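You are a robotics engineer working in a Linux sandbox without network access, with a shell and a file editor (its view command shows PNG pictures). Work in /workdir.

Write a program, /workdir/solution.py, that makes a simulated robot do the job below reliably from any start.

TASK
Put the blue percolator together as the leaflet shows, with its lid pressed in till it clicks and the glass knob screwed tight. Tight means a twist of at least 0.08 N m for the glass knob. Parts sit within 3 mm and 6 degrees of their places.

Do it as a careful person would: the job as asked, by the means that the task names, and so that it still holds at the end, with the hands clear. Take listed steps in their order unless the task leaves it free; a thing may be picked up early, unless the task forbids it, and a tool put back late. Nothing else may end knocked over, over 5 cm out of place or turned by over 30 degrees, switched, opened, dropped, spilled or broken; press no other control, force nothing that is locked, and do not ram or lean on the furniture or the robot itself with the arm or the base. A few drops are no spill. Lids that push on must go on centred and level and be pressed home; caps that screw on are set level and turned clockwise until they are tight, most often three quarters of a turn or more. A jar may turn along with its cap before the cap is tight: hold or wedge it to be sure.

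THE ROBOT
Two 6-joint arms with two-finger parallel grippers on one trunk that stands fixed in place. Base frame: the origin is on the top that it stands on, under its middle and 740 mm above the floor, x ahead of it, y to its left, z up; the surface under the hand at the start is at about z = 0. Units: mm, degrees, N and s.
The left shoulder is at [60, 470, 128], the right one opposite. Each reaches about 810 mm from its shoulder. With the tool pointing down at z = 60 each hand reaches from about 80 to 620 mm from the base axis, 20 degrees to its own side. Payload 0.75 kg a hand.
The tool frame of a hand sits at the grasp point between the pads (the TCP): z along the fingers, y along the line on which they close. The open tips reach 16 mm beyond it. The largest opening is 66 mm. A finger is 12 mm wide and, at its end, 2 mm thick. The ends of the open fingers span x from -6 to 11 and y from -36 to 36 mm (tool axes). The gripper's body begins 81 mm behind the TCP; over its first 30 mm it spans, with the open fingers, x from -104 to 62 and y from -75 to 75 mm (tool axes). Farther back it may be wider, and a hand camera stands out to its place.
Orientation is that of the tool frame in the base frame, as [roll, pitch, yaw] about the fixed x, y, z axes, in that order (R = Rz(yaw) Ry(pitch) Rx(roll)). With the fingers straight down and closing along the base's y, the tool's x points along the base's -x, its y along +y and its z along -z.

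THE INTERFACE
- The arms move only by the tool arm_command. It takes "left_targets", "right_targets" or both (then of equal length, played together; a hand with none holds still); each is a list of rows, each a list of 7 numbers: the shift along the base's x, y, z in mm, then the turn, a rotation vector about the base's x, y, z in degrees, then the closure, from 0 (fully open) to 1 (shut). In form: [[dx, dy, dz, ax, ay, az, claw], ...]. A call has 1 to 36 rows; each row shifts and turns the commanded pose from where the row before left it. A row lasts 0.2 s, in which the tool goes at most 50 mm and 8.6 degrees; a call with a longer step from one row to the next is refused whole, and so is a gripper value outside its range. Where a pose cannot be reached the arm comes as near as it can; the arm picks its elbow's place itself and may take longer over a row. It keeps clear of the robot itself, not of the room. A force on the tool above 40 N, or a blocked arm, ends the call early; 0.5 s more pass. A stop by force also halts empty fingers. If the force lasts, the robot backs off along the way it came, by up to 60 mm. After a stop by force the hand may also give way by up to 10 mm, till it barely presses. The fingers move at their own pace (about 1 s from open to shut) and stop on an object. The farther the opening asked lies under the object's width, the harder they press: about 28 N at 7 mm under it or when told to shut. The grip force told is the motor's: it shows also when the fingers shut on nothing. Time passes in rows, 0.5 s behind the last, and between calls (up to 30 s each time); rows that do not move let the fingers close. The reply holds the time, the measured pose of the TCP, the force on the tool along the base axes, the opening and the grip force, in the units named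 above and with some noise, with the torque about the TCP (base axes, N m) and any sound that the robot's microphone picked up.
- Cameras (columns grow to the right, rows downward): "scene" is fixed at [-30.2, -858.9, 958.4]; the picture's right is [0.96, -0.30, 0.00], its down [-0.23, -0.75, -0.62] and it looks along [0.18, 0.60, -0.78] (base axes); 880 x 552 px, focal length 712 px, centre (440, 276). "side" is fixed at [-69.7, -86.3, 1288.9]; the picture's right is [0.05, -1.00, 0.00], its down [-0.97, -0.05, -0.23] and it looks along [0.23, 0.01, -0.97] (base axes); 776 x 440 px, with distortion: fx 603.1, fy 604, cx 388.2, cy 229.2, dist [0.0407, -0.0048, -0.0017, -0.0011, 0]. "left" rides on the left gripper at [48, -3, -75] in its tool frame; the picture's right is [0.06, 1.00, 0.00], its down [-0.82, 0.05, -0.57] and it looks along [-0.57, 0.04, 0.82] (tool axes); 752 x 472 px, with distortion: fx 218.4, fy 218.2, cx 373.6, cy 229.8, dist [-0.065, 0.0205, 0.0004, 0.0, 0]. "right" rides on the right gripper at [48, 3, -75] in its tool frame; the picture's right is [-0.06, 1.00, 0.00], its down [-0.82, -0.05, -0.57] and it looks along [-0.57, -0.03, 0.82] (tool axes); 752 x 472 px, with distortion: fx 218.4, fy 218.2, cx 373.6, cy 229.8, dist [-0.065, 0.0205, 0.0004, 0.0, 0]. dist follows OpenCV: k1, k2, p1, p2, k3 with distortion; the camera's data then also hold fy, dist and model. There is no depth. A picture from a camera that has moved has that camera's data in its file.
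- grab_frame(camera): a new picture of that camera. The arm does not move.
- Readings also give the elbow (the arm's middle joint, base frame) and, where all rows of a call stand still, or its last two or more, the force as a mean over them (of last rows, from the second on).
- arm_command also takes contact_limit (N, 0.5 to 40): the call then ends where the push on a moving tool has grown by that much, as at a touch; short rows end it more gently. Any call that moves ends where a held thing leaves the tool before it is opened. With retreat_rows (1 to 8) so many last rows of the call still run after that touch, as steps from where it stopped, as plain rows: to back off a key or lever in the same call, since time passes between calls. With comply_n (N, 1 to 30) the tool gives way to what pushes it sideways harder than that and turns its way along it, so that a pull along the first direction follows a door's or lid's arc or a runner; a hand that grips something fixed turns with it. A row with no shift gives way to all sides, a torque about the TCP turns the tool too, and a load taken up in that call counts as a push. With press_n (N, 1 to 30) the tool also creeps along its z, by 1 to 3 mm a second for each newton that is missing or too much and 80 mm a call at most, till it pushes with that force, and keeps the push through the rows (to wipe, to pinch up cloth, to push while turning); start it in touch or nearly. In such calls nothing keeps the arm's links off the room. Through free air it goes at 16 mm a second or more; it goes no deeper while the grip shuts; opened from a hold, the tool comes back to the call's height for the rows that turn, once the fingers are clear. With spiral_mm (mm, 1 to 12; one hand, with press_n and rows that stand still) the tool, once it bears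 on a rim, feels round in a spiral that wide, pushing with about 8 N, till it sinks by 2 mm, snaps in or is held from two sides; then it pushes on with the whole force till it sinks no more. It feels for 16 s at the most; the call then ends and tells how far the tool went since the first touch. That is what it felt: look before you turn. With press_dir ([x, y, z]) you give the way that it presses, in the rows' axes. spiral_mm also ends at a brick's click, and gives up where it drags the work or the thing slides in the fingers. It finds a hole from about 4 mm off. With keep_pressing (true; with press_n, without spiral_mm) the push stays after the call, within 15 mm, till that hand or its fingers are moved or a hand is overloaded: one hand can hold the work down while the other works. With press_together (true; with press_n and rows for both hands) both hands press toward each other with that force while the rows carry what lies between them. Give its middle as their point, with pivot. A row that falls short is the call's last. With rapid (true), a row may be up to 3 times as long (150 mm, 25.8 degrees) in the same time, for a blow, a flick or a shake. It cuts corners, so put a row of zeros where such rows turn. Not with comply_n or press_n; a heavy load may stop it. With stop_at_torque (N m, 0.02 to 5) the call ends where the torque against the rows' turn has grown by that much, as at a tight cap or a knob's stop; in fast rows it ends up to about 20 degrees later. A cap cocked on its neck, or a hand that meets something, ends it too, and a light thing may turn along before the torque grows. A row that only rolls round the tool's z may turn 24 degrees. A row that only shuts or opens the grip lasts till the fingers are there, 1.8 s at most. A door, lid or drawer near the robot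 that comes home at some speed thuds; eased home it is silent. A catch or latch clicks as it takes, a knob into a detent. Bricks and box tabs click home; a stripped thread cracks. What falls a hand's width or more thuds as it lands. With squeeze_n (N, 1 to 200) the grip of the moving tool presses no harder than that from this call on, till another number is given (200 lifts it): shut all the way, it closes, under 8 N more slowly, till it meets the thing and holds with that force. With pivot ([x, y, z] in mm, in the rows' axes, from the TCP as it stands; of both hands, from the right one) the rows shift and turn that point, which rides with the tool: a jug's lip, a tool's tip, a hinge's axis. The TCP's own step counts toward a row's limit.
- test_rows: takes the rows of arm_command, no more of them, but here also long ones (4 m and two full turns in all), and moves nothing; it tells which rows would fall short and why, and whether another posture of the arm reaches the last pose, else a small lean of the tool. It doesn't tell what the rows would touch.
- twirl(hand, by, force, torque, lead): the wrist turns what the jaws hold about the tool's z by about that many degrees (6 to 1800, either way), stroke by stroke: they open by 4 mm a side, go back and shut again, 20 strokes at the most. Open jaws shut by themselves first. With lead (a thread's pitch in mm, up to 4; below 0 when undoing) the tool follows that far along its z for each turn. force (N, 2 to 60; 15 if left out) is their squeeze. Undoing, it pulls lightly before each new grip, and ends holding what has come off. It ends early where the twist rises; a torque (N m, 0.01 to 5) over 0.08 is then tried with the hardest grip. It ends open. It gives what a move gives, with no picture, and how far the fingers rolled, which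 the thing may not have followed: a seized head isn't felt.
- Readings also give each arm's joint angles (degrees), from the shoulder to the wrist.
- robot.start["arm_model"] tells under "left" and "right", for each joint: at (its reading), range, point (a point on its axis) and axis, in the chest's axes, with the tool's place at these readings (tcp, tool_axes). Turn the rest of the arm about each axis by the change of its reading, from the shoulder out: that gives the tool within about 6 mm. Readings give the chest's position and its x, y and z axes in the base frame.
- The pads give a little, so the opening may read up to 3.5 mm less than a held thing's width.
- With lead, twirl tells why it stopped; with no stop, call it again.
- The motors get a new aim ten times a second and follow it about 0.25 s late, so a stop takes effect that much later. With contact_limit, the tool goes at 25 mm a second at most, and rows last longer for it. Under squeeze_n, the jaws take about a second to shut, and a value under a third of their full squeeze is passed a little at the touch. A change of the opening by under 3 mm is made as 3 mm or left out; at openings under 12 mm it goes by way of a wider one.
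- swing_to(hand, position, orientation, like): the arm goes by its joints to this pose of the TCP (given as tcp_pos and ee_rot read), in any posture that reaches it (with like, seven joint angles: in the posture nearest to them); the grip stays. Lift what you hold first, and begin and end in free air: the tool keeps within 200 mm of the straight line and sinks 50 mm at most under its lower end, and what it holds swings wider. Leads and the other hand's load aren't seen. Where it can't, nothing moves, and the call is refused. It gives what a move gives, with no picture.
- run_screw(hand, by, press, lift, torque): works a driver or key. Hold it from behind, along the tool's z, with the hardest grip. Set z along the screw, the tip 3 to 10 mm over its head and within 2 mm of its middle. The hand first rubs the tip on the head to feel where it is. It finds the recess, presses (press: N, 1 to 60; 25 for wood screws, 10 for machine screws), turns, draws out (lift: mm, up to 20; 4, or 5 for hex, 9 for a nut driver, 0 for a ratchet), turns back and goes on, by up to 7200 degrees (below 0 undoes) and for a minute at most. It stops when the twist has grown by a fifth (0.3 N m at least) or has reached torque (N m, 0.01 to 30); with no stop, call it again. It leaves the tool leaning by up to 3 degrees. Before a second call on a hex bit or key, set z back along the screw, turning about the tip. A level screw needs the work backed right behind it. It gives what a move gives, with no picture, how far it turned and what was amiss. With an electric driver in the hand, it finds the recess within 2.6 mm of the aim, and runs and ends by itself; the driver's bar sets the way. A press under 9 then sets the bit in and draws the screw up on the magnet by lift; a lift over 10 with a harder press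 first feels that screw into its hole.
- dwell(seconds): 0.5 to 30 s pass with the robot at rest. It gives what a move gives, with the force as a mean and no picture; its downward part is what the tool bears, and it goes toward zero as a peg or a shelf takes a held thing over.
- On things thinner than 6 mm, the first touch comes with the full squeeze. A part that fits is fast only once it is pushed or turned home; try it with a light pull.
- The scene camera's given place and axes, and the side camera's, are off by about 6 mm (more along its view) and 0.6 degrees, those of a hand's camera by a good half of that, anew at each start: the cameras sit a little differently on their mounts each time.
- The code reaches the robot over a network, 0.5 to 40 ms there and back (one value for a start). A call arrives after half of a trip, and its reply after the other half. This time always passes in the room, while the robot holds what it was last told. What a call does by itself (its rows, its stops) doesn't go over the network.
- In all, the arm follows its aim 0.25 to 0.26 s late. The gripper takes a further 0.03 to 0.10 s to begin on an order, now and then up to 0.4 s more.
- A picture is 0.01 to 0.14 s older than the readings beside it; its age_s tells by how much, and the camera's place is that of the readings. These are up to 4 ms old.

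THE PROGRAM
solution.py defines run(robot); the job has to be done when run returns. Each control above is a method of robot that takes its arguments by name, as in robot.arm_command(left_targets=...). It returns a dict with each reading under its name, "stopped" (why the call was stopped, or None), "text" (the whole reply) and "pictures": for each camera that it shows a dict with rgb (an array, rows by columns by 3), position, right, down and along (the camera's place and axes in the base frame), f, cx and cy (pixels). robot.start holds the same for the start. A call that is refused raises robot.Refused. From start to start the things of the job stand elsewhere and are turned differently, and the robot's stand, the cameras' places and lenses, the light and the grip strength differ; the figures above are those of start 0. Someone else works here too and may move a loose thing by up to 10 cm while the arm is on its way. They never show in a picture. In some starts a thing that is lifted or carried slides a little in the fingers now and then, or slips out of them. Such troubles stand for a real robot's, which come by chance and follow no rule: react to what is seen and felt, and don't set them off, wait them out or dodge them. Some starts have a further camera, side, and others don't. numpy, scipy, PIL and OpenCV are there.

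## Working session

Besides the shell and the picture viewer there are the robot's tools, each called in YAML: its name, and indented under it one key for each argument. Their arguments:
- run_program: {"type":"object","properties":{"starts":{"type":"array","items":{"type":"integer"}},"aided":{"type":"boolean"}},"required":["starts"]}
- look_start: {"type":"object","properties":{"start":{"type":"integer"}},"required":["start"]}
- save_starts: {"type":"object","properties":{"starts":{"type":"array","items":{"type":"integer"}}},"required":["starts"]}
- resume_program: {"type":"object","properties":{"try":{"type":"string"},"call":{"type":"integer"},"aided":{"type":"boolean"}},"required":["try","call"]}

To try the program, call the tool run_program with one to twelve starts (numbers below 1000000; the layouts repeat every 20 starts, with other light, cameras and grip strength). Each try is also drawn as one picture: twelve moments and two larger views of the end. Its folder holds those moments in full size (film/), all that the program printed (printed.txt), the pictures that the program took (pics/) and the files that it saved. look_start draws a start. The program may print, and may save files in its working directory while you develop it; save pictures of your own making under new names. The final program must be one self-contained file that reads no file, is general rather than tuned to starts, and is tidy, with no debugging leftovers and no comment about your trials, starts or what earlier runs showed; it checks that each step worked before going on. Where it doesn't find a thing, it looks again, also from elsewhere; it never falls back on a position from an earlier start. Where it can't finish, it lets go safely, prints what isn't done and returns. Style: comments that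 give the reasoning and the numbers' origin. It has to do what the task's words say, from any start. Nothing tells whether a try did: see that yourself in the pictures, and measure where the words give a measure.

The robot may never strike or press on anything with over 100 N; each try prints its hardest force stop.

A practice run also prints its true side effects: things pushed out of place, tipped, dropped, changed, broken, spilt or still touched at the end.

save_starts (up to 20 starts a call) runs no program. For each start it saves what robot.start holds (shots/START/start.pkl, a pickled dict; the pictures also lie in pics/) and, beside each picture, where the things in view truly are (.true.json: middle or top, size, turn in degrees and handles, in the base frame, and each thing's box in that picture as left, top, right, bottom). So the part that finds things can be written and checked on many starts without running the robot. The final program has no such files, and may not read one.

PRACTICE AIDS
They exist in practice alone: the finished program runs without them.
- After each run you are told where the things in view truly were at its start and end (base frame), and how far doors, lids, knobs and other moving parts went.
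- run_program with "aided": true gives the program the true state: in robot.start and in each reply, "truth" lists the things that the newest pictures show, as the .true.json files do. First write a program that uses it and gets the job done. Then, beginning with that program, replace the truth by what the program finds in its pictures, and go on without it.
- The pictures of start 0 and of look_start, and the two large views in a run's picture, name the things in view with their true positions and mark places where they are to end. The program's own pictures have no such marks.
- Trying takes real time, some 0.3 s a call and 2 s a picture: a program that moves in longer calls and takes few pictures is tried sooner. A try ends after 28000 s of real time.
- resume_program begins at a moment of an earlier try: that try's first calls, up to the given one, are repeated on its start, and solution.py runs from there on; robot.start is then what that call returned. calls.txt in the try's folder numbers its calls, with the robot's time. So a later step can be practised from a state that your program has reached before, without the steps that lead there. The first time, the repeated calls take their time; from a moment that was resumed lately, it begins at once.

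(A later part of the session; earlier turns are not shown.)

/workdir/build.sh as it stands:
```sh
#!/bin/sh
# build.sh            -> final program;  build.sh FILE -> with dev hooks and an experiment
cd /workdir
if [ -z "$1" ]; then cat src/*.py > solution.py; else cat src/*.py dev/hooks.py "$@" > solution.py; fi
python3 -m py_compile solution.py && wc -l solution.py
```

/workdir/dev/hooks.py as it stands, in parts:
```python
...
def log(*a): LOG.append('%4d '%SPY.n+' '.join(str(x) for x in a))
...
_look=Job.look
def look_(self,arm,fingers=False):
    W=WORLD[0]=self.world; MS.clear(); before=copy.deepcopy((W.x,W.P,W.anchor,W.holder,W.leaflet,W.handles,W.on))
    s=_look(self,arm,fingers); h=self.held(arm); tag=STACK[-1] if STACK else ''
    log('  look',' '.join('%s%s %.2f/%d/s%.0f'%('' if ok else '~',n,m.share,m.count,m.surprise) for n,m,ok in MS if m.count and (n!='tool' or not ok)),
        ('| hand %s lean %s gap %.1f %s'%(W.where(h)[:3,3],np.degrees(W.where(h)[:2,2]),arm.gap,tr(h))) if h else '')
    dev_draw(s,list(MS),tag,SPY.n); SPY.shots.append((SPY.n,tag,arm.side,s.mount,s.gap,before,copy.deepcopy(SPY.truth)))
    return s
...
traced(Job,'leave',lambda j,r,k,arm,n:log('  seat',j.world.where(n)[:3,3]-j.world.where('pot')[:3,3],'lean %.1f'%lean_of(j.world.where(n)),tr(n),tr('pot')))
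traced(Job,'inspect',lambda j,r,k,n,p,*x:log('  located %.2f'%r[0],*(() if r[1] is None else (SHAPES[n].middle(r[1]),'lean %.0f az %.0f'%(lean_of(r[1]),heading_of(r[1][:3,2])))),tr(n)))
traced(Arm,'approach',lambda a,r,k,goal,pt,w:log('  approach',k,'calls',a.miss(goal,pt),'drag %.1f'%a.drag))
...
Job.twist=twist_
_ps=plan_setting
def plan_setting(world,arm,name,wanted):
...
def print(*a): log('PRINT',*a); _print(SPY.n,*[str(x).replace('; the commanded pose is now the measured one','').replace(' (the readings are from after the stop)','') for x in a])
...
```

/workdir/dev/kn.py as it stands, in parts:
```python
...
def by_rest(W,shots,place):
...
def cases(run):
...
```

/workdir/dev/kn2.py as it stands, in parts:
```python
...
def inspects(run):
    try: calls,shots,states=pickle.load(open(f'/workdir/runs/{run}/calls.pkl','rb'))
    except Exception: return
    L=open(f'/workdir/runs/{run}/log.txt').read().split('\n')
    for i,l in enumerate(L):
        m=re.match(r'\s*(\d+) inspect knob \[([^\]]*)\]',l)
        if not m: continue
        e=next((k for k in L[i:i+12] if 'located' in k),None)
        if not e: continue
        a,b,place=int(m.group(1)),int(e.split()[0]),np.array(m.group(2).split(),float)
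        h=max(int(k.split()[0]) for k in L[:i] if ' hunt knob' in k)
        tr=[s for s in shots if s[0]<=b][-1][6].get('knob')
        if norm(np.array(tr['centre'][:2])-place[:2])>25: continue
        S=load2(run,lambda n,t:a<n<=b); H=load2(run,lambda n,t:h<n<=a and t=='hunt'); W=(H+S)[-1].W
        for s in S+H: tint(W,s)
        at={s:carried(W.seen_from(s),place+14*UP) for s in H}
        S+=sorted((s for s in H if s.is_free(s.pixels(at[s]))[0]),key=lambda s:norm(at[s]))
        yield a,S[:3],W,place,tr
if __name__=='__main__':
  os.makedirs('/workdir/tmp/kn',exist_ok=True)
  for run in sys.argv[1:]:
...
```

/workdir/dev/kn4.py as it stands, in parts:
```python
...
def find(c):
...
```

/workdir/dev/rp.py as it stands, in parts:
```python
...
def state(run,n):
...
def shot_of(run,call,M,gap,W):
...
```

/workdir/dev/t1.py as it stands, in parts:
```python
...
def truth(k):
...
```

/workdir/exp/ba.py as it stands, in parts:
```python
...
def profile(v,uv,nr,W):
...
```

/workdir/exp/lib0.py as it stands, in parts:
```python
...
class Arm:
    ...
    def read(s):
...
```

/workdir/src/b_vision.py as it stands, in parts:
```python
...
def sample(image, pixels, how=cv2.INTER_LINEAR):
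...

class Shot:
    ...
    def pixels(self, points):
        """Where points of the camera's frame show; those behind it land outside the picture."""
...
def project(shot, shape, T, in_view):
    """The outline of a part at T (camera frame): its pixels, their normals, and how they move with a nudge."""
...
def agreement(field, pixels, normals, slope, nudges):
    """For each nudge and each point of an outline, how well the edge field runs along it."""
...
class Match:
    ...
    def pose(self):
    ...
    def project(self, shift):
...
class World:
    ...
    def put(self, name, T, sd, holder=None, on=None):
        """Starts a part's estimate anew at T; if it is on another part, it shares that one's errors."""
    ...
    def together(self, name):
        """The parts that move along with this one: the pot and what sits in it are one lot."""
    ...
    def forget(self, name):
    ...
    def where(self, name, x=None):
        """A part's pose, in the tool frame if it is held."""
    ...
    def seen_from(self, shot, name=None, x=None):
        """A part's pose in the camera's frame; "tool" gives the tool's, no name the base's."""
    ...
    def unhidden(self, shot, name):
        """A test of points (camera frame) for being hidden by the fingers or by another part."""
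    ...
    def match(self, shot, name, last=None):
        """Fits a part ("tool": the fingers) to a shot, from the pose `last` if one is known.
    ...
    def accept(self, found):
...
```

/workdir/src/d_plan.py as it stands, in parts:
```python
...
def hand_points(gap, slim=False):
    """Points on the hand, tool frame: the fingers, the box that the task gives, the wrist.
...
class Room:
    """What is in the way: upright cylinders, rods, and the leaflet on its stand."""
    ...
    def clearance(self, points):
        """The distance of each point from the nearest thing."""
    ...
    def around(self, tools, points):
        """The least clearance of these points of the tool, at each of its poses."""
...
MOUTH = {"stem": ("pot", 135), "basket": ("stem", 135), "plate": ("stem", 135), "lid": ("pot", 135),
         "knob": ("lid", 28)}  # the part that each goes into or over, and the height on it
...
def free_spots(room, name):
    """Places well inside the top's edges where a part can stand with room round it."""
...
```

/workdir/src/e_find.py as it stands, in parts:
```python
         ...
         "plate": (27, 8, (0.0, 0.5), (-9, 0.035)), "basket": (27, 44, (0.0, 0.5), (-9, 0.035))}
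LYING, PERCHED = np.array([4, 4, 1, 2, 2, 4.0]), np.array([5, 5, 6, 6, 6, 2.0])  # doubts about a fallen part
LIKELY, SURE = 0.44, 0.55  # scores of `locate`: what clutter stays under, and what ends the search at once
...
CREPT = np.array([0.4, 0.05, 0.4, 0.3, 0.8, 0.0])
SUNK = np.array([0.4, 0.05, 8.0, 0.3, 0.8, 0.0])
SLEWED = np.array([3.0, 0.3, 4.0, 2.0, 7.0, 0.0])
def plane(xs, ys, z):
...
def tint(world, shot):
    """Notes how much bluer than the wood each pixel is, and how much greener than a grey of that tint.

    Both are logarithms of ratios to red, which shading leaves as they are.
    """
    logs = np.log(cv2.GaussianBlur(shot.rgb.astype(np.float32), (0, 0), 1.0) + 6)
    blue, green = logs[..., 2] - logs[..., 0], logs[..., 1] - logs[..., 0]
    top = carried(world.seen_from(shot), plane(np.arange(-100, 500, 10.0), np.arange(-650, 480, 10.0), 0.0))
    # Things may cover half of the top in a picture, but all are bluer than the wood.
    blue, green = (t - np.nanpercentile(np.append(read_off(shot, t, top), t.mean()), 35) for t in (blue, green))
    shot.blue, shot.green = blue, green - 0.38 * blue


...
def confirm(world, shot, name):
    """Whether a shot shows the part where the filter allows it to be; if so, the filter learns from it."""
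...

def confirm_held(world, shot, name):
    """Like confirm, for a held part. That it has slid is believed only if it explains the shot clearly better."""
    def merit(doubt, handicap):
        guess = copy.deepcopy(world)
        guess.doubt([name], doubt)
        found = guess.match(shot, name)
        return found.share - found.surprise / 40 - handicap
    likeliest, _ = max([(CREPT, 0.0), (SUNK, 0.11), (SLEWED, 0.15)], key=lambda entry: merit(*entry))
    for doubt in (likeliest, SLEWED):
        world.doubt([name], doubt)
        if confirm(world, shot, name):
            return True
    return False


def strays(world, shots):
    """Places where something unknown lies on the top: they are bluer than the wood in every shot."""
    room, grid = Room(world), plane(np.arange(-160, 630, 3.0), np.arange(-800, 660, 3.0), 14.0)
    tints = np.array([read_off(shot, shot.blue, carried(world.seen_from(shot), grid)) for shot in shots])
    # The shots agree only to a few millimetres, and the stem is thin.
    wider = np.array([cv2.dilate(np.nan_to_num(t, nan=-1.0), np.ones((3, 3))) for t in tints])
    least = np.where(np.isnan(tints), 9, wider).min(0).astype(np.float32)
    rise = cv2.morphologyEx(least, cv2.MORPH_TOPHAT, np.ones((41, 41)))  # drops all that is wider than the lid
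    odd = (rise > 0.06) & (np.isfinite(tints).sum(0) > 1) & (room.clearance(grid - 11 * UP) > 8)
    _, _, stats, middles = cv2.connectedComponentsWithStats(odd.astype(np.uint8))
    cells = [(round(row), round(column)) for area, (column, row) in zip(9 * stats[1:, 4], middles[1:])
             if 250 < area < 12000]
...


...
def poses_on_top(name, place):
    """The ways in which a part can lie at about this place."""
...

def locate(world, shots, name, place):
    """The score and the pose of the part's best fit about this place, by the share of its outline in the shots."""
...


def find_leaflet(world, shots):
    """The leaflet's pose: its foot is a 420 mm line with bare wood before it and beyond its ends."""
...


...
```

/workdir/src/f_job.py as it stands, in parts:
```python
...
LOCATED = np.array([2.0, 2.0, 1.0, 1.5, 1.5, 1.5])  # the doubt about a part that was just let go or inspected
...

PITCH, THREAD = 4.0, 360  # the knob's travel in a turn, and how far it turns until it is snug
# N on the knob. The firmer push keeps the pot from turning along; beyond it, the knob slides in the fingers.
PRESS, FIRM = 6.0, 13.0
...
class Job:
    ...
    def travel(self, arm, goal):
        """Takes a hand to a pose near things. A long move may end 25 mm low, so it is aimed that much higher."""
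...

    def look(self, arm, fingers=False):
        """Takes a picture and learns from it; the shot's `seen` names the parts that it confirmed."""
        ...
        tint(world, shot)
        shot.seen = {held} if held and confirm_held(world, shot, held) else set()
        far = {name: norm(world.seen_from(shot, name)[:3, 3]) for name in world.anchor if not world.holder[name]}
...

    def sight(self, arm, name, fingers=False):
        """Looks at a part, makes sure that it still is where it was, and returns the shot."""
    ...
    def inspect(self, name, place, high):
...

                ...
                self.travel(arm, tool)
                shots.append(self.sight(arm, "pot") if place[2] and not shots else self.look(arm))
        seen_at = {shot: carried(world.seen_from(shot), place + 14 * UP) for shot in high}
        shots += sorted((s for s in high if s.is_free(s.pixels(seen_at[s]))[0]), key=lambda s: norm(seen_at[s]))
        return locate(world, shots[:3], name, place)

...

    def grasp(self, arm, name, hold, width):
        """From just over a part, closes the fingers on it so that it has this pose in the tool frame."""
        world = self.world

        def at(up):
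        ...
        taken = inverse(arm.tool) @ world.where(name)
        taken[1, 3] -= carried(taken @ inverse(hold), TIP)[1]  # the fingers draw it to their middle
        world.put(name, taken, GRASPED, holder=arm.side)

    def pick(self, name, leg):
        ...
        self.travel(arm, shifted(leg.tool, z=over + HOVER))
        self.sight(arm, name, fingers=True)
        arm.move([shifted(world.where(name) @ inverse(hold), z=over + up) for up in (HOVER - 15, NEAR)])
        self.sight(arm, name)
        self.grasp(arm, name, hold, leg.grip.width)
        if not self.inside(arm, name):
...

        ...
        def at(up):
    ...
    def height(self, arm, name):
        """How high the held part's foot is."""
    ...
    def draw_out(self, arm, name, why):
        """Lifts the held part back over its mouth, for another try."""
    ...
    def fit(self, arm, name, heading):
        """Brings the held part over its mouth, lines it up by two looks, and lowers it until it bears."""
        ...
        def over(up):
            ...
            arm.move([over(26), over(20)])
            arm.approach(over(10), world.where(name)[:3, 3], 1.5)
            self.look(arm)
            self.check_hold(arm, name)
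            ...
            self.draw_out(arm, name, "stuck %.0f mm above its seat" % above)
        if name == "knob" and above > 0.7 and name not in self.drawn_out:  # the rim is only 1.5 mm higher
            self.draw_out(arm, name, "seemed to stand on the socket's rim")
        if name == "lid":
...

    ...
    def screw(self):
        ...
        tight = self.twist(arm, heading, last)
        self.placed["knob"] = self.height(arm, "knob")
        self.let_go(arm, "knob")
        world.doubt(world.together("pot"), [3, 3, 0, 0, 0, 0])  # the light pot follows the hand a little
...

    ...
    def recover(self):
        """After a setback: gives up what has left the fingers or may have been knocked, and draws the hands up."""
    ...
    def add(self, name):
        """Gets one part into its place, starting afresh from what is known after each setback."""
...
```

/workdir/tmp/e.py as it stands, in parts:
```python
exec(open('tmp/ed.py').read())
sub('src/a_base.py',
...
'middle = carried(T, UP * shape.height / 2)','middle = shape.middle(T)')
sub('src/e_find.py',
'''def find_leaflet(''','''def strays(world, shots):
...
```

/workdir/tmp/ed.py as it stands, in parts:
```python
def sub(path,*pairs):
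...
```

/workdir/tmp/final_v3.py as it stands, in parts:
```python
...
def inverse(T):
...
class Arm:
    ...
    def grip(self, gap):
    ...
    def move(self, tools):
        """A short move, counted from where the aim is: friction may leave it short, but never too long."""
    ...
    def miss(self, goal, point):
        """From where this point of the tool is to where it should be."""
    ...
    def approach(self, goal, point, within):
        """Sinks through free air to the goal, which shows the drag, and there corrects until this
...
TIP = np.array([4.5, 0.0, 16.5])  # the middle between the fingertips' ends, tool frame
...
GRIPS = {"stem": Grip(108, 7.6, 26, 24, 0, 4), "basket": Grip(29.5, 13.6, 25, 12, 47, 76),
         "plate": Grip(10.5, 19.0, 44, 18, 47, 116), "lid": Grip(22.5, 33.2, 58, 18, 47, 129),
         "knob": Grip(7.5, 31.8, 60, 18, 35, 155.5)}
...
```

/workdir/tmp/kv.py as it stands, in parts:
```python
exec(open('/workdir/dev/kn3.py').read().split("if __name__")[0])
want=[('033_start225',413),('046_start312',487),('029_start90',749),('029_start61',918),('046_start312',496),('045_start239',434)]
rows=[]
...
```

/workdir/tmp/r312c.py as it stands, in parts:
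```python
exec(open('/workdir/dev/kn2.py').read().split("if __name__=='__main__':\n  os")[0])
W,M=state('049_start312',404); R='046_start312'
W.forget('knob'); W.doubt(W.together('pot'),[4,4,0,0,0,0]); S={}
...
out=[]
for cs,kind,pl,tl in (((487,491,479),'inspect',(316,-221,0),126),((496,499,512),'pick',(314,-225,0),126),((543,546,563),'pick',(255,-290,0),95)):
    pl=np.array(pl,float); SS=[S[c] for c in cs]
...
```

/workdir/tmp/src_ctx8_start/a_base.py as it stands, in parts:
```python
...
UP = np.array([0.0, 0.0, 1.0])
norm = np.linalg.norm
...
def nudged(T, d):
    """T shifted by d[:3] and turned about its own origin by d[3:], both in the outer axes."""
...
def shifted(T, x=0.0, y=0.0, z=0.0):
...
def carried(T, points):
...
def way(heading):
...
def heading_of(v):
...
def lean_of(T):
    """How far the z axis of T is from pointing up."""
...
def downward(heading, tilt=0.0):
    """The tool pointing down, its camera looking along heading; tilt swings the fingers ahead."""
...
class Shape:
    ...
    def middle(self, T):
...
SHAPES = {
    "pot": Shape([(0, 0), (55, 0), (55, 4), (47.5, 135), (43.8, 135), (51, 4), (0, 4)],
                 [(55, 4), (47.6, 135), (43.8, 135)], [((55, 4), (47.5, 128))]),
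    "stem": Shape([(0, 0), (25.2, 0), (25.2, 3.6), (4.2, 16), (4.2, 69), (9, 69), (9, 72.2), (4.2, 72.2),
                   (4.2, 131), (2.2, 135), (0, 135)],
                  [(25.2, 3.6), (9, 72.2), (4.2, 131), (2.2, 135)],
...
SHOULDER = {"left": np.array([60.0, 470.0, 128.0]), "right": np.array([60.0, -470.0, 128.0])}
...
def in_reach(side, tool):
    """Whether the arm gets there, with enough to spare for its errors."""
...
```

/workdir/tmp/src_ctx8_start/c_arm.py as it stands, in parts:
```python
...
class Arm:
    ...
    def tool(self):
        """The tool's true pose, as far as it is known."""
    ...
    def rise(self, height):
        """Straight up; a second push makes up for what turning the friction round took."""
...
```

```bash
cd /workdir && cat tmp/ed.py && python3 - <<'E'
exec(open('tmp/ed.py').read())
s=open('src/e_find.py').read()
a=s.index('def locate(world'); b=s.index('def find_leaflet')
new='''def edge_fits(world, shots, name, poses, doubt):
    """Each pose, nudged to where the part's outline runs best along the shots' edges, after its score."""
    nudges = np.random.default_rng(0).normal(size=(300, 6)) * doubt
    views = [(shot, world.seen_from(shot), cv2.GaussianBlur(shot.edges, (0, 0), 1.5), world.unhidden(shot, name))
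             for shot in shots]
    for T in poses:
        total, count = np.zeros(len(nudges)), 40  # as if that many points had no edge: little outline says little
        for shot, C, field, in_view in views:
            outline = project(shot, SHAPES[name], C @ T, in_view)
            if len(outline[0]):
                total += agreement(field, *outline, nudges @ np.kron(np.eye(2), C[:3, :3]).T).sum(1)
                count += len(outline[0])
        yield total.max() / count, nudged(T, nudges[total.argmax()])


def glass_likeness(shot, T, shifts):
    """How the shot's tint correlates with that of the knob at T, shifted by each of these (camera frame)."""
    knob = SHAPES["knob"]
    ring = 0.97 * np.array([way(a) for a in range(0, 360, 15)])  # its facets make it that much slimmer
    pieces = [shot.pixels(carried(T, np.vstack([r * ring + z * UP for r, z in corners])))
              for corners in (knob.profile[:3], knob.profile[3:])]
    corner = np.floor(np.vstack(pieces).min(0)) - 4
    size = (np.vstack(pieces).max(0) - corner + 5).astype(int).clip(1, 200)
    hulls = [cv2.convexHull(np.round(16 * (piece - corner)).astype(np.int32)) for piece in pieces]
    collar, body = (cv2.fillConvexPoly(np.zeros(size[::-1], np.float32), hull, 1, shift=4) for hull in hulls)
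    # Where collar and body lie behind one another, the tint is a third deeper.
    model = cv2.GaussianBlur(np.maximum(collar, body) + collar * body / 3, (0, 0), 2.0)
    moves = shot.pixels(knob.middle(T) + shifts) - shot.pixels(knob.middle(T))
    reach = int(min(abs(moves).max(), 60)) + 2
    green = (np.clip(shot.green + GREY * shot.blue, 0, 0.25) * shot.free).astype(np.float32)
    patch = cv2.warpAffine(green, np.c_[np.eye(2), reach - corner], size + 2 * reach)
    return sample(cv2.matchTemplate(patch, model, cv2.TM_CCOEFF_NORMED), moves + reach).clip(-1, 0.999)


def glass_fits(world, shots, poses, reach):
    """Like edge_fits, for the knob: its outline is nearly round however it lies, but its tint shows the collar."""
    shifts = plane(*[np.linspace(-reach, reach, 25)] * 2, 0.0)
    views = [(shot, world.seen_from(shot)) for shot in shots]
    for T in poses:
        scores = [-np.log(1 - glass_likeness(shot, C @ T, shifts @ C[:3, :3].T)) for shot, C in views]
        scores = np.average(scores, 0, [1 / norm((C @ T)[:3, 3]) for _, C in views])
        yield scores.max(), shifted(T, *shifts.reshape(-1, 3)[scores.argmax()])


def locate(world, shots, name, place):
    """The score and the pose of the part's best fit about this place, by the share of its outline in the shots."""
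    poses, doubt = (poses_on_pot, PERCHED) if place[2] > 0 else (poses_on_top, LYING)
    if name == "knob":
        _, T = next(glass_fits(world, shots, [pose(place)], 16))
        rough = glass_fits(world, shots, poses(name, T[:3, 3]), 4)
    else:
        rough = edge_fits(world, shots, name, poses(name, place), doubt)
    rough, best = sorted(rough, key=lambda fit: (round(lean_of(fit[1])), -fit[0])), (0.0, None)
    for _, alike in itertools.groupby(rough, key=lambda fit: round(lean_of(fit[1]))):
        for score, T in list(alike)[:4]:
            guess, fits = copy.deepcopy(world), []
            guess.put(name, T, 0.6 * doubt)
            for shot in shots:
                fits.append(guess.match(shot, name))
                guess.accept(fits[-1])
            share = sum(f.worth * f.count for f in fits if f.count) / (20 + sum(f.count for f in fits))
            # A lying stem's polished flanks mirror the wood; the knob's tint scores 2.5 or more.
            share += {"stem": 0.1, "knob": 0.2 * (score - 2.5)}.get(name, 0.0)
            if share > best[0]:
                best = (share, guess.where(name))
    return best


'''
open('src/e_find.py','w').write(s[:a]+new+s[b:])
sub('src/e_find.py',"green - 0.38 * blue","green - GREY * blue")
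sub('src/e_find.py',"LYING, PERCHED =","GREY = 0.38  # against the wood, a grey thing's green tint is this share of its blue one\nLYING, PERCHED =")
E
cat > dev/kn5.py <<'E'
# the real locate on all saved knob views
exec(open('/workdir/dev/kn2.py').read().split("if __name__=='__main__':\n  os")[0])
cv2.setNumThreads(1)
def report(run,p,kind,W,S,place,tr):
    t=time.time(); r=by_rest(W,S,place); tl=tr['tilt']; t=time.time()-t
    true=min(r,key=lambda l:abs(l-tl)); other=max((l for l in r if l!=true),key=lambda l:r[l][0]); T=r[true][1]
    print('%.2f'%(r[true][0]-r[other][0]),kind,run,p,'tilt',tl,'vs',other,' '.join('%d:%.2f'%(l,r[l][0]) for l in r),'' if T is None else 'lean %.0f az %.0f'%(lean_of(T),heading_of(T[:3,2])),'%.0fs'%t,flush=True)
for run in sys.argv[1:]:
    if run=='312':
        W,M=state('049_start312',404); R='046_start312'
        W.forget('knob'); W.doubt(W.together('pot'),[4,4,0,0,0,0]); S={}
        for c,g in ((476,10),(479,10),(482,10),(487,66),(491,66),(496,60),(499,60),(512,60),(538,60),(543,60),(546,60),(563,60)):
            S[c]=shot_of(R,c,M,g,W)
            if c<490: confirm(W,S[c],'lid'),confirm(W,S[c],'pot')
        for cs,kind,pl,tl in (((487,491,479),'inspect',(316,-221,0),126),((496,499),'pick',(314,-225,0),126),((543,546),'pick',(255,-290,0),95)):
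            report(R,cs[0],kind,W,[S[c] for c in cs],np.array(pl,float),dict(tilt=tl))
        continue
    for p,S in cases(run):
        W=S[2].W; place=SHAPES['knob'].middle(W.where('knob'))*[1,1,0]
        for s in S: tint(W,s)
        report(run,p,'pick',W,S[:2],place,S[2].truth['knob'])
    for p,S,W,place,tr in inspects(run): report(run,p,'inspect',W,S,place,tr)
E
cat > tmp/kn5.sh <<'E'
R="312 $(ls runs | grep -E '^0(2[2-9]|3|4)' | while read r; do [ -f runs/$r/log.txt ] && echo $r; done)"
echo $R | tr ' ' '\n' | awk 'NR%2==0' | xargs timeout 570 python3 dev/kn5.py > tmp/kn0.txt 2>tmp/kn0.err &  echo $R | tr ' ' '\n' | awk 'NR%2==1' | xargs timeout 570 python3 dev/kn5.py > tmp/kn1.txt 2>tmp/kn1.err; wait
cat tmp/kn?.err | tail; cat tmp/kn?.txt | wc -l; cat tmp/kn?.txt | sort -g | head -16; grep 046_ tmp/kn?.txt
E
time sh tmp/kn5.sh
```

```text
def sub(path,*pairs):
    s=open(path).read()
    for a,b in zip(pairs[::2],pairs[1::2]):
        if isinstance(a,tuple):
            i=s.index(a[0]); j=s.index(a[1],i) if a[1] else len(s); s=s[:i]+b+s[j:]
        else:
            assert s.count(a)==1,(s.count(a),a); s=s.replace(a,b)
    open(path,'w').write(s)
211
-0.08 pick 029_start71 913 tilt 95 vs 126 0:0.41 49:0.28 95:0.43 126:0.51 180:0.50 lean 96 az -50 3s
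-0.01 inspect 046_start312 487 tilt 126 vs 49 0:0.68 49:0.79 95:0.61 126:0.78 180:0.67 lean 127 az -101 4s
-0.01 pick 033_start225 462 tilt 0 vs 180 0:0.70 49:0.56 95:0.57 126:0.53 180:0.71 lean 2 az -74 3s
0.00 pick 034_start239 362 tilt 0 vs 180 0:0.59 49:0.43 95:0.35 126:0.47 180:0.59 lean 0 az -93 3s
0.01 pick 034_start231 438 tilt 0 vs 180 0:0.85 49:0.58 95:0.50 126:0.61 180:0.83 lean 0 az -128 3s
0.02 inspect 029_start63 863 tilt 0 vs 49 0:0.65 49:0.63 95:0.61 126:0.63 180:0.59 lean 0 az 81 4s
0.02 pick 034_start238 340 tilt 0 vs 180 0:0.69 49:0.46 95:0.36 126:0.51 180:0.67 lean 1 az -167 3s
0.02 pick 045_start239 434 tilt 0 vs 180 0:0.57 49:0.42 95:0.27 126:0.45 180:0.55 lean 0 az -124 3s
0.02 pick 046_start312 496 tilt 126 vs 49 0:0.52 49:0.66 95:0.60 126:0.69 180:0.50 lean 127 az -101 3s
0.03 pick 029_start86 1190 tilt 95 vs 180 0:0.34 49:0.38 95:0.63 126:0.50 180:0.60 lean 95 az -27 3s
0.03 pick 029_start90 749 tilt 180 vs 0 0:0.93 49:0.62 95:0.57 126:0.64 180:0.95 lean 179 az 12 3s
0.04 inspect 029_start63 920 tilt 0 vs 49 0:0.67 49:0.63 95:0.52 126:0.56 180:0.62 lean 0 az 31 4s
0.04 pick 029_start96 772 tilt 49 vs 126 0:0.28 49:0.58 95:0.44 126:0.54 180:0.29 lean 49 az 172 3s
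0.04 pick 034_start243 501 tilt 126 vs 180 0:0.13 49:0.14 95:0.15 126:0.24 180:0.20 lean 128 az -113 3s
0.05 inspect 029_start63 760 tilt 0 vs 126 0:0.60 49:0.52 95:0.39 126:0.55 180:0.54 lean 0 az -46 4s
0.05 pick 041_start302 430 tilt 0 vs 180 0:0.67 49:0.47 95:0.31 126:0.49 180:0.62 lean 1 az 153 3s
tmp/kn1.txt:-0.01 inspect 046_start312 487 tilt 126 vs 49 0:0.68 49:0.79 95:0.61 126:0.78 180:0.67 lean 127 az -101 4s
tmp/kn1.txt:0.02 pick 046_start312 496 tilt 126 vs 49 0:0.52 49:0.66 95:0.60 126:0.69 180:0.50 lean 127 az -101 3s
tmp/kn1.txt:0.17 pick 046_start312 543 tilt 95 vs 49 0:0.54 49:0.59 95:0.76 126:0.55 180:0.58 lean 93 az -75 3s
real	6m35.779s
user	11m36.478s
sys	0m1.719s
```

```bash
cd /workdir && python3 - <<'E'
exec(open('tmp/ed.py').read())
old=open('tmp/final_v3.py').read(); oldloc=old[old.index('def locate(world'):old.index('def find_leaflet')]
new=oldloc+'''def knob_likeness(shot, T, shifts):
    """How the shot's tint correlates with that of the knob at T, shifted by each of these (camera frame)."""
    knob = SHAPES["knob"]
    ring = 0.97 * np.array([way(a) for a in range(0, 360, 15)])  # its facets make it that much slimmer
    pieces = [shot.pixels(carried(T, np.vstack([r * ring + z * UP for r, z in corners])))
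              for corners in (knob.profile[:3], knob.profile[3:])]
    corner = np.floor(np.vstack(pieces).min(0)) - 4
    size = (np.vstack(pieces).max(0) - corner + 5).astype(int).clip(1, 200)
    hulls = [cv2.convexHull((4 * (piece - corner) + 2).astype(np.int32)) for piece in pieces]  # quarter pixels
    collar, body = (cv2.fillConvexPoly(np.zeros(4 * size[::-1], np.float32), hull, 1) for hull in hulls)
    # Where collar and body lie behind one another, the tint is a third deeper.
    model = cv2.resize(np.maximum(collar, body) + collar * body / 3, size, interpolation=cv2.INTER_AREA)
    moves = shot.pixels(knob.middle(T) + shifts) - shot.pixels(knob.middle(T))
    reach = int(min(abs(moves).max(), 60)) + 2
    green = (np.clip(shot.green + GREY * shot.blue, 0, 0.25) * shot.free).astype(np.float32)
    patch = cv2.warpAffine(green, np.c_[np.eye(2), reach - corner], size + 2 * reach)
    likeness = cv2.matchTemplate(patch, cv2.GaussianBlur(model, (0, 0), 2.0), cv2.TM_CCOEFF_NORMED)
    return sample(likeness, moves + reach)


def fit_knob(world, shots, T, reach):
    """The score, on the scale of `locate`, and the pose of the knob at T once it is shifted to fit the shots."""
    shifts = plane(*[np.linspace(-reach, reach, 25)] * 2, 0.0)
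    cameras = [world.seen_from(shot) for shot in shots]
    likeness = np.array([knob_likeness(shot, C @ T, shifts @ C[:3, :3].T) for shot, C in zip(shots, cameras)])
    scores = np.average(-np.log(1.001 - likeness) / 5, 0, [1 / norm((C @ T)[:3, 3]) for C in cameras])
    return scores.max(), shifted(T, *shifts.reshape(-1, 3)[scores.argmax()])


def locate_knob(world, shots, place):
    """Like locate. The knob's outline is nearly round however it lies, but its tint shows where the collar is."""
    _, T = fit_knob(world, shots, pose(place * [1, 1, 0]), 16)
    return max((fit_knob(world, shots, T, 5) for T in poses_on_top("knob", T[:3, 3])), key=lambda fit: fit[0])


def review_knob(world, shots):
    """Corrects how the knob lies on the top, if another way explains these close shots clearly better."""
    score, T = locate_knob(world, shots, SHAPES["knob"].middle(world.where("knob")))
    if score > max(LIKELY, fit_knob(world, shots, world.where("knob"), 5)[0] + 0.05):
        world.put("knob", T, LOCATED)


'''
s=open('src/e_find.py').read(); a=s.index('def edge_fits('); b=s.index('def find_leaflet')
open('src/e_find.py','w').write(s[:a]+new+s[b:])
sub('src/e_find.py',('def confirm_held(','def strays('),'''def confirm_held(world, shot, name, lined_up):
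    """Like confirm, for a held part. That it has slid is believed only if it explains the shot clearly better.

    Once it is lined up over its mouth, not even then: the mouth's rim looks just like the part, sunk.
    """
    def merit(doubt, handicap):
        guess = copy.deepcopy(world)
        guess.doubt([name], doubt)
        found = guess.match(shot, name)
        return found.share - found.surprise / 40 - handicap
    ways = [(CREPT, 0.0), (SUNK, 0.11), (SLEWED, 0.15)]
    likeliest = CREPT if lined_up else max(ways, key=lambda entry: merit(*entry))[0]
    for doubt in (likeliest, SLEWED):
        world.doubt([name], doubt)
        if confirm(world, shot, name):
            return True
    return False


''')
sub('src/f_job.py','def look(self, arm, fingers=False):','def look(self, arm, fingers=False, lined_up=False):',
 'confirm_held(world, shot, held)','confirm_held(world, shot, held, lined_up)',
 '''            arm.approach(over(10), world.where(name)[:3, 3], 1.5)
            self.look(arm)''','''            arm.approach(over(10), world.where(name)[:3, 3], 1.5)
            self.look(arm, lined_up=name != "stem")''',
 '        return locate(world, shots[:3], name, place)',
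 '''        if name == "knob" and shots:
            return locate_knob(world, shots[:3], place)
        return locate(world, shots[:3], name, place)''',
 '''    def grasp(self, arm, name, hold, width):
        """From just over a part, closes the fingers on it so that it has this pose in the tool frame."""''',
 '''    def grasp(self, arm, name, hold, width, shots=()):
        """From just over a part, closes the fingers on it so that it has this pose in the tool frame.

        A knob that these shots show to lie otherwise is round enough to be taken anyway, and then put right.
        """''',
 '''        self.look(arm)
        if norm(arm.miss(at(0), TIP)[:2]) > 4:''','''        shot, tool = self.look(arm), at(0)
        if name == "knob" and shots:
            review_knob(world, [*shots, shot])
        if norm(arm.miss(tool, TIP)[:2]) > 4:''',
 'taken[1, 3] -= carried(taken @ inverse(hold), TIP)[1]','taken[1, 3] -= carried(inverse(arm.tool) @ tool, TIP)[1]',
 '''        self.sight(arm, name, fingers=True)
        arm.move(''','''        far = self.sight(arm, name, fingers=True)
        arm.move(''',
 '''        self.sight(arm, name)
        self.grasp(arm, name, hold, leg.grip.width)''','''        near = self.sight(arm, name)
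        self.grasp(arm, name, hold, leg.grip.width, [far, near])''',
 '''        if name == "knob" and above > 0.7 and name not in self.drawn_out:  # the rim is only 1.5 mm higher
            self.draw_out(arm, name, "seemed to stand on the socket's rim")''',
 '''        if name == "knob" and not -4 < above < 0.7 and name not in self.drawn_out:  # the rim is only 1.5 mm higher
            self.draw_out(arm, name, "didn't seem to rest on its thread")''',
 '''        self.placed["knob"] = self.height(arm, "knob")
''','''        self.placed["knob"] = np.clip(self.height(arm, "knob"), SCREWED, GRIPS["knob"].seat)
''',
 '''PITCH, THREAD = 4.0, 360  # the knob's travel in a turn, and how far it turns until it is snug
''','''PITCH, THREAD, SCREWED = 4.0, 360, 150  # the knob's travel in a turn; its turn and its height once it is snug
''')
sub('dev/hooks.py','def look_(self,arm,fingers=False):','def look_(self,arm,fingers=False,**kw):','s=_look(self,arm,fingers);','s=_look(self,arm,fingers,**kw);',
 '_ps=plan_setting','''_rk=review_knob
def review_knob(world,shots):
    a=world.where('knob'); s0=fit_knob(world,shots,a,5)[0]; s1,T=locate_knob(world,shots,SHAPES['knob'].middle(a)); _rk(world,shots)
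    log('  review believed %.2f lean %.0f az %.0f | best %.2f lean %.0f az %.0f'%(s0,lean_of(a),heading_of(a[:3,2]),s1,lean_of(T),heading_of(T[:3,2])),'CHANGED' if not np.allclose(a,world.where('knob')) else '',tr('knob'))
_ps=plan_setting''')
s=open('dev/kn5.py').read()
a=s.index('def report'); b=s.index('for run in sys')
s=s[:a]+'''def report(run,p,kind,W,S,place,tr):
    t=time.time(); sc,T=locate_knob(W,S,place); t=time.time()-t; tl=tr['tilt']
    B=W.where('knob') if kind=='pick' and 'knob' in W.anchor else pose(place); s0=fit_knob(W,S,B,5)[0]
    print(kind,run,p,'tilt',tl,'found %.0f score %.2f believed %.0f gain %.3f'%(lean_of(T),sc,lean_of(B),sc-s0),'WRONG' if abs(lean_of(T)-tl)>5 else 'ok','%.1fs'%t,flush=True)
'''+s[b:].replace('S[:2]','S').replace('(496,499)','(496,499,512)').replace('(543,546),','(543,546,563),')
open('dev/kn5.py','w').write(s)
s=open('dev/kn2.py').read().replace("place[:2])>25: continue","place[:2])>25: tr=dict(tilt=-99)"); open('dev/kn2.py','w').write(s)
E
sed -i '$d' tmp/kn5.sh; time sh tmp/kn5.sh; cat tmp/kn?.err; cat tmp/kn?.txt | wc -l; cat tmp/kn?.txt | grep WRONG | grep -v -e -99; echo; cat tmp/kn?.txt | grep -e '-99' | sort -k9,9gr | head -8; echo;  cat tmp/kn?.txt | grep -v -e '-99' | sort -k9,9g | head -8; echo; cat tmp/kn?.txt | grep ^pick | sort -k13,13gr | head -14
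```

```text
252
pick 034_start243 501 tilt 126 found 180 score 0.43 believed 124 gain -0.078 WRONG 0.8s
inspect 046_start312 487 tilt 126 found 49 score 0.76 believed 0 gain 0.087 WRONG 0.6s
pick 029_start71 913 tilt 95 found 180 score 0.57 believed 96 gain 0.010 WRONG 0.9s

inspect 029_start96 842 tilt -99 found 180 score 0.22 believed 0 gain 0.223 WRONG 0.6s
inspect 029_start96 763 tilt -99 found 180 score 0.21 believed 0 gain 0.223 WRONG 0.5s
inspect 029_start64 1018 tilt -99 found 126 score 0.20 believed 0 gain 0.218 WRONG 0.6s
inspect 029_start64 1169 tilt -99 found 180 score 0.19 believed 0 gain 0.205 WRONG 0.6s
inspect 028_start72 657 tilt -99 found 126 score 0.17 believed 0 gain 0.170 WRONG 0.7s
inspect 029_start61 904 tilt -99 found 0 score 0.16 believed 0 gain 0.105 WRONG 0.8s
inspect 029_start63 840 tilt -99 found 180 score 0.16 believed 0 gain 0.191 WRONG 0.7s
inspect 029_start61 1066 tilt -99 found 49 score 0.15 believed 0 gain 0.027 WRONG 0.7s

pick 034_start243 501 tilt 126 found 180 score 0.43 believed 124 gain -0.078 WRONG 0.8s
pick 033_start225 413 tilt 0 found 0 score 0.47 believed 0 gain 0.000 ok 0.8s
pick 029_start64 1246 tilt 95 found 95 score 0.49 believed 94 gain -0.007 ok 0.8s
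pick 029_start96 772 tilt 49 found 49 score 0.50 believed 176 gain 0.122 ok 0.8s
pick 045_start249 416 tilt 0 found 0 score 0.50 believed 0 gain 0.004 ok 0.7s
pick 029_start71 846 tilt 180 found 180 score 0.51 believed 179 gain -0.020 ok 0.9s
pick 029_start60 837 tilt 180 found 180 score 0.52 believed 179 gain -0.009 ok 0.9s
pick 029_start61 918 tilt 180 found 180 score 0.52 believed 180 gain 0.012 ok 0.9s

pick 029_start63 951 tilt 0 found 0 score 0.80 believed 99 gain 0.197 ok 0.8s
pick 029_start86 1121 tilt 49 found 49 score 0.65 believed 177 gain 0.191 ok 0.8s
pick 029_start96 772 tilt 49 found 49 score 0.50 believed 176 gain 0.122 ok 0.8s
pick 046_start312 543 tilt 95 found 95 score 0.72 believed 0 gain 0.120 ok 0.8s
pick 046_start312 496 tilt 126 found 126 score 0.67 believed 0 gain 0.097 ok 0.8s
pick 029_start90 688 tilt 0 found 0 score 0.76 believed 0 gain 0.042 ok 0.7s
pick 034_start243 573 tilt 49 found 49 score 0.75 believed 50 gain 0.025 ok 0.8s
pick 029_start64 956 tilt 0 found 0 score 0.81 believed 0 gain 0.019 ok 0.8s
pick 045_start250 679 tilt 0 found 0 score 0.71 believed 0 gain 0.019 ok 0.7s
pick 028_start63 475 tilt 0 found 0 score 0.72 believed 0 gain 0.018 ok 0.8s
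pick 029_start63 716 tilt 0 found 0 score 0.77 believed 0 gain 0.015 ok 0.8s
pick 029_start61 918 tilt 180 found 180 score 0.52 believed 180 gain 0.012 ok 0.9s
pick 034_start243 447 tilt 0 found 0 score 0.76 believed 0 gain 0.012 ok 0.7s
pick 041_start302 430 tilt 0 found 0 score 0.61 believed 0 gain 0.012 ok 0.7s
real	2m7.596s
user	3m53.745s
sys	0m2.263s
```

```bash
cd /workdir && python3 - <<'E'
exec(open('tmp/ed.py').read())
sub('src/e_find.py','-np.log(1.001 - likeness) / 5','-np.log(1.001 - likeness) / 4','5)[0] + 0.05)','5)[0] + 0.06)')
sub('src/f_job.py','''        if name == "knob" and shots:
            return locate_knob(world, shots[:3], place)
        return locate(world, shots[:3], name, place)''','''        if not shots:
            return 0.0, None
        return locate_knob(world, shots[:3], place) if name == "knob" else locate(world, shots[:3], name, place)''')
E
./build.sh; awk 'length>115' solution.py; cat exp/e14.py; cat exp/e11.py; cat exp/e17.py
```

```text
2075 solution.py
# drops each part once at a random moment of a carry (like the natural slips), to practise the recovery
class Flip:
    def __init__(s,k,v): s.k,s.v=k,v
    def __float__(s): s.k-=1; return 1.0 if s.k>=0 else s.v
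DROPPED=set(); _go=Job.go
def go(self,arm,goal):
    name=self.held(arm); rng=np.random.default_rng(SPY.n)
    if not name or name in DROPPED or (STACK[-1]=='put_down' and rng.uniform()<.5): return _go(self,arm,goal)
    DROPPED.add(name); wide=min(66,arm.gap+8)
    tools=self.way_to(arm,goal)[1]; k=rng.integers(1,max(2,len(tools)-4)); arm.claw=Flip(k,1-wide/66)
    try: arm.follow(tools[:k+3])
    finally: arm.claw=1-wide/66
    z=self.height(arm,name); arm.rise(40); arm.grip(0); SPY.grab_frame(camera='side'); print('DROPPED',tr(name),'from',arm.tool[:2,3],round(z))
    raise Setback('dropped')
Job.go=go
def ring(job,arm,p,back,up,tag):
    STACK.append(tag)
    if norm((p-SHOULDER[arm.side])[:2])>520: arm=job.arms[min(SHOULDER,key=lambda s:norm(p-SHOULDER[s]))]
    for off in (-50,0,50):
        h=heading_of(p-SHOULDER[arm.side])+off
        for k in (1,1.3,1.6,2.0,2.6):
            T=reachable(arm.side,pose(p-k*back*way(h)+k*up*UP,downward(h)),12)
            if Room(job.world).around([T],hand_points(66))[0]>8:
                try: job.travel(arm,T); job.look(arm)
                except Setback as e: print(e)
                break
    STACK.pop()
def _run(robot):
    job=Job(robot); W=job.world; job.find('pot'); name='knob'; rng=np.random.default_rng(int(abs(W.where('pot')[0,3])))
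    p=W.where(name)[:3,3]; room=Room(W,but=[name]); side='right'; arm=job.arms[side]
    tilt=min((stance_on_top(room,side,name,hold_for(name,t),p)[0]+abs(t),t) for t in (0,-9,9))[1]
    job.pick(arm,name,tilt); room=Room(W)
    spot=max((s for s in free_spots(room,name) if s[0]>150 and 250<norm((s-SHOULDER[side])[:2])<470),key=lambda s:room.clearance(s+3*UP))
    job.put_down(arm,name,spot); SPY.grab_frame(camera=side); off=np.r_[W.where(name)[:2,3]-SPY.truth[name]['centre'][:2],0]
    q=W.where(name)[:3,3]+15*UP; W.forget(name); STACK.append('side:knob'); n=0
    for o in (100,-100,120,-120,80,-80):
        T=pose(q+22*UP,downward(heading_of(q-SHOULDER[side])+o,50))
        if n<2 and in_reach(side,T) and Room(W).around([T],hand_points(66))[0]>20:
            arm.grip(66); job.travel(arm,shifted(T,z=30)); arm.approach(T,TIP,2); job.look(arm); arm.rise(60); n+=1
    STACK.pop()
    for k in range(5):
      try:
        arm=job.arms[min(SHOULDER,key=lambda s:norm(q-SHOULDER[s]))]; side=arm.side; room=Room(W)
        h=stance_on_top(room,side,name,hold_for(name,0),q*[1,1,0])[1]
        if h is None: return print('no stance')
        T=tool_for(hold_for(name,0,10),q*[1,1,0],h); arm.grip(66); job.travel(arm,shifted(T,z=40)); arm.approach(T,TIP,1.5); arm.grip(0); g=arm.gap; arm.rise(40)
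        C=[]
        for s in free_spots(room,name):
            for o in (-110,110):
                T=pose(s+rng.uniform(55,70)*UP,downward(heading_of(s-SHOULDER[side])+o,rng.uniform(30,60)))
                if s[0]>150 and in_reach(side,T) and in_reach(side,shifted(T,z=100)) and norm((s-SHOULDER[side])[:2])<470 and room.around([T],hand_points(66))[0]>30: C.append((room.clearance(s+3*UP)-norm(s-q)/5,T))
        job.travel(arm,max(C,key=lambda c:c[0])[1]); p=arm.tool[:2,3]; arm.grip(66); arm.rise(90); SPY.dwell(seconds=3)
        SPY.grab_frame(camera='side'); SPY.grab_frame(camera=side); q=np.array(SPY.truth[name]['centre'])+off; print('DROPPED',tr(name),q[2],'from',p,'gap',g)
        if q[2]<0: return
        ring(job,arm,q,25,75,'close%d:knob'%k); ring(job,arm,q,5,38,'near%d:knob'%k)
      except (Setback,ValueError) as e: print(e); job.recover()

# the first stroke, step by step
def which(robot):
    import glob
    S=robot.r.start
    for d in sorted(glob.glob('/workdir/runs/0[34]*/calls.pkl'))[::-1]:
        C,_,ST=pickle.load(open(d,'rb'))
        for n,name,st in ST:
            if name=='screw' and n>20:
                r=[c for c in C if c[0]==n][0][3]
                if 'right_tcp_pos' in r and all(norm(np.array(r[s+'_tcp_pos'])-S[s+'_tcp_pos'])<.8 for s in SHOULDER): return d.split('/')[-2],n
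def _run(robot):
    run,n=which(robot); job=Job(robot); dev_restore(job,run,n)
    arm=job.arms[job.world.holder['knob']]; del job.placed['knob']
    try: job.draw_out(arm,'knob','test')
    except Setback: job.recover()
    SPY.grab_frame(camera=arm.side); _print(tr('knob'),tr('lid'))
    job.add('knob')
    for a in job.arms.values(): job.finish(a)
```

```bash
cd /workdir && cat > exp/e18.py <<'E'
# knob only: drop it from a tilted hand, recover until it would be fitted; every other round the first inspect is forced to say 'upright'
MOUTH['knob']=('pot',157); LIE=[False]
def fit(self,arm,name,heading):
    SPY.grab_frame(camera=arm.side); print('  WOULD FIT',tr('knob'),'believed lean %.0f'%lean_of(arm.tool@self.world.where(name))); self.done.append(name)
Job.fit=fit
_insp=Job.inspect
def inspect(self,name,place,high):
    sc,T=_insp(self,name,place,high)
    if LIE[0] and sc>LIKELY: LIE[0]=False; T=pose(SHAPES[name].middle(T)*[1,1,0]); sc=1
    return sc,T
Job.inspect=inspect
def _run(robot):
    job=Job(robot); W=job.world; job.find('pot'); name='knob'; rng=np.random.default_rng(int(abs(W.where('pot')[0,3]*10)))
    try:
      for k in range(5):
        job.done.clear(); job.add(name)
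        if k==4: break
        arm=job.arms[W.holder[name]]; side=arm.side; room=Room(W); C=[]
        for s in free_spots(room,name):
            for o in (-110,110):
                T=pose(s+rng.uniform(50,60)*UP,downward(heading_of(s-SHOULDER[side])+o,rng.uniform(35,55)))
                if 150<s[0]<400 and in_reach(side,T) and in_reach(side,shifted(T,z=100)) and norm((s-SHOULDER[side])[:2])<470 and room.around([T],hand_points(66))[0]>30: C.append((room.clearance(s+3*UP)-norm(s-arm.tool[:3,3])/5+rng.uniform(0,40),T))
        job.travel(arm,max(C,key=lambda c:c[0])[1]); arm.grip(50); arm.rise(70); arm.grip(0); SPY.grab_frame(camera='side'); LIE[0]=k%2==0
        print('DROPPED',tr(name),'lie' if LIE[0] else ''); job.recover()
    except Failed as e: print('FAILED',e)
E
./build.sh exp/e18.py
```

```text
2211 solution.py
```

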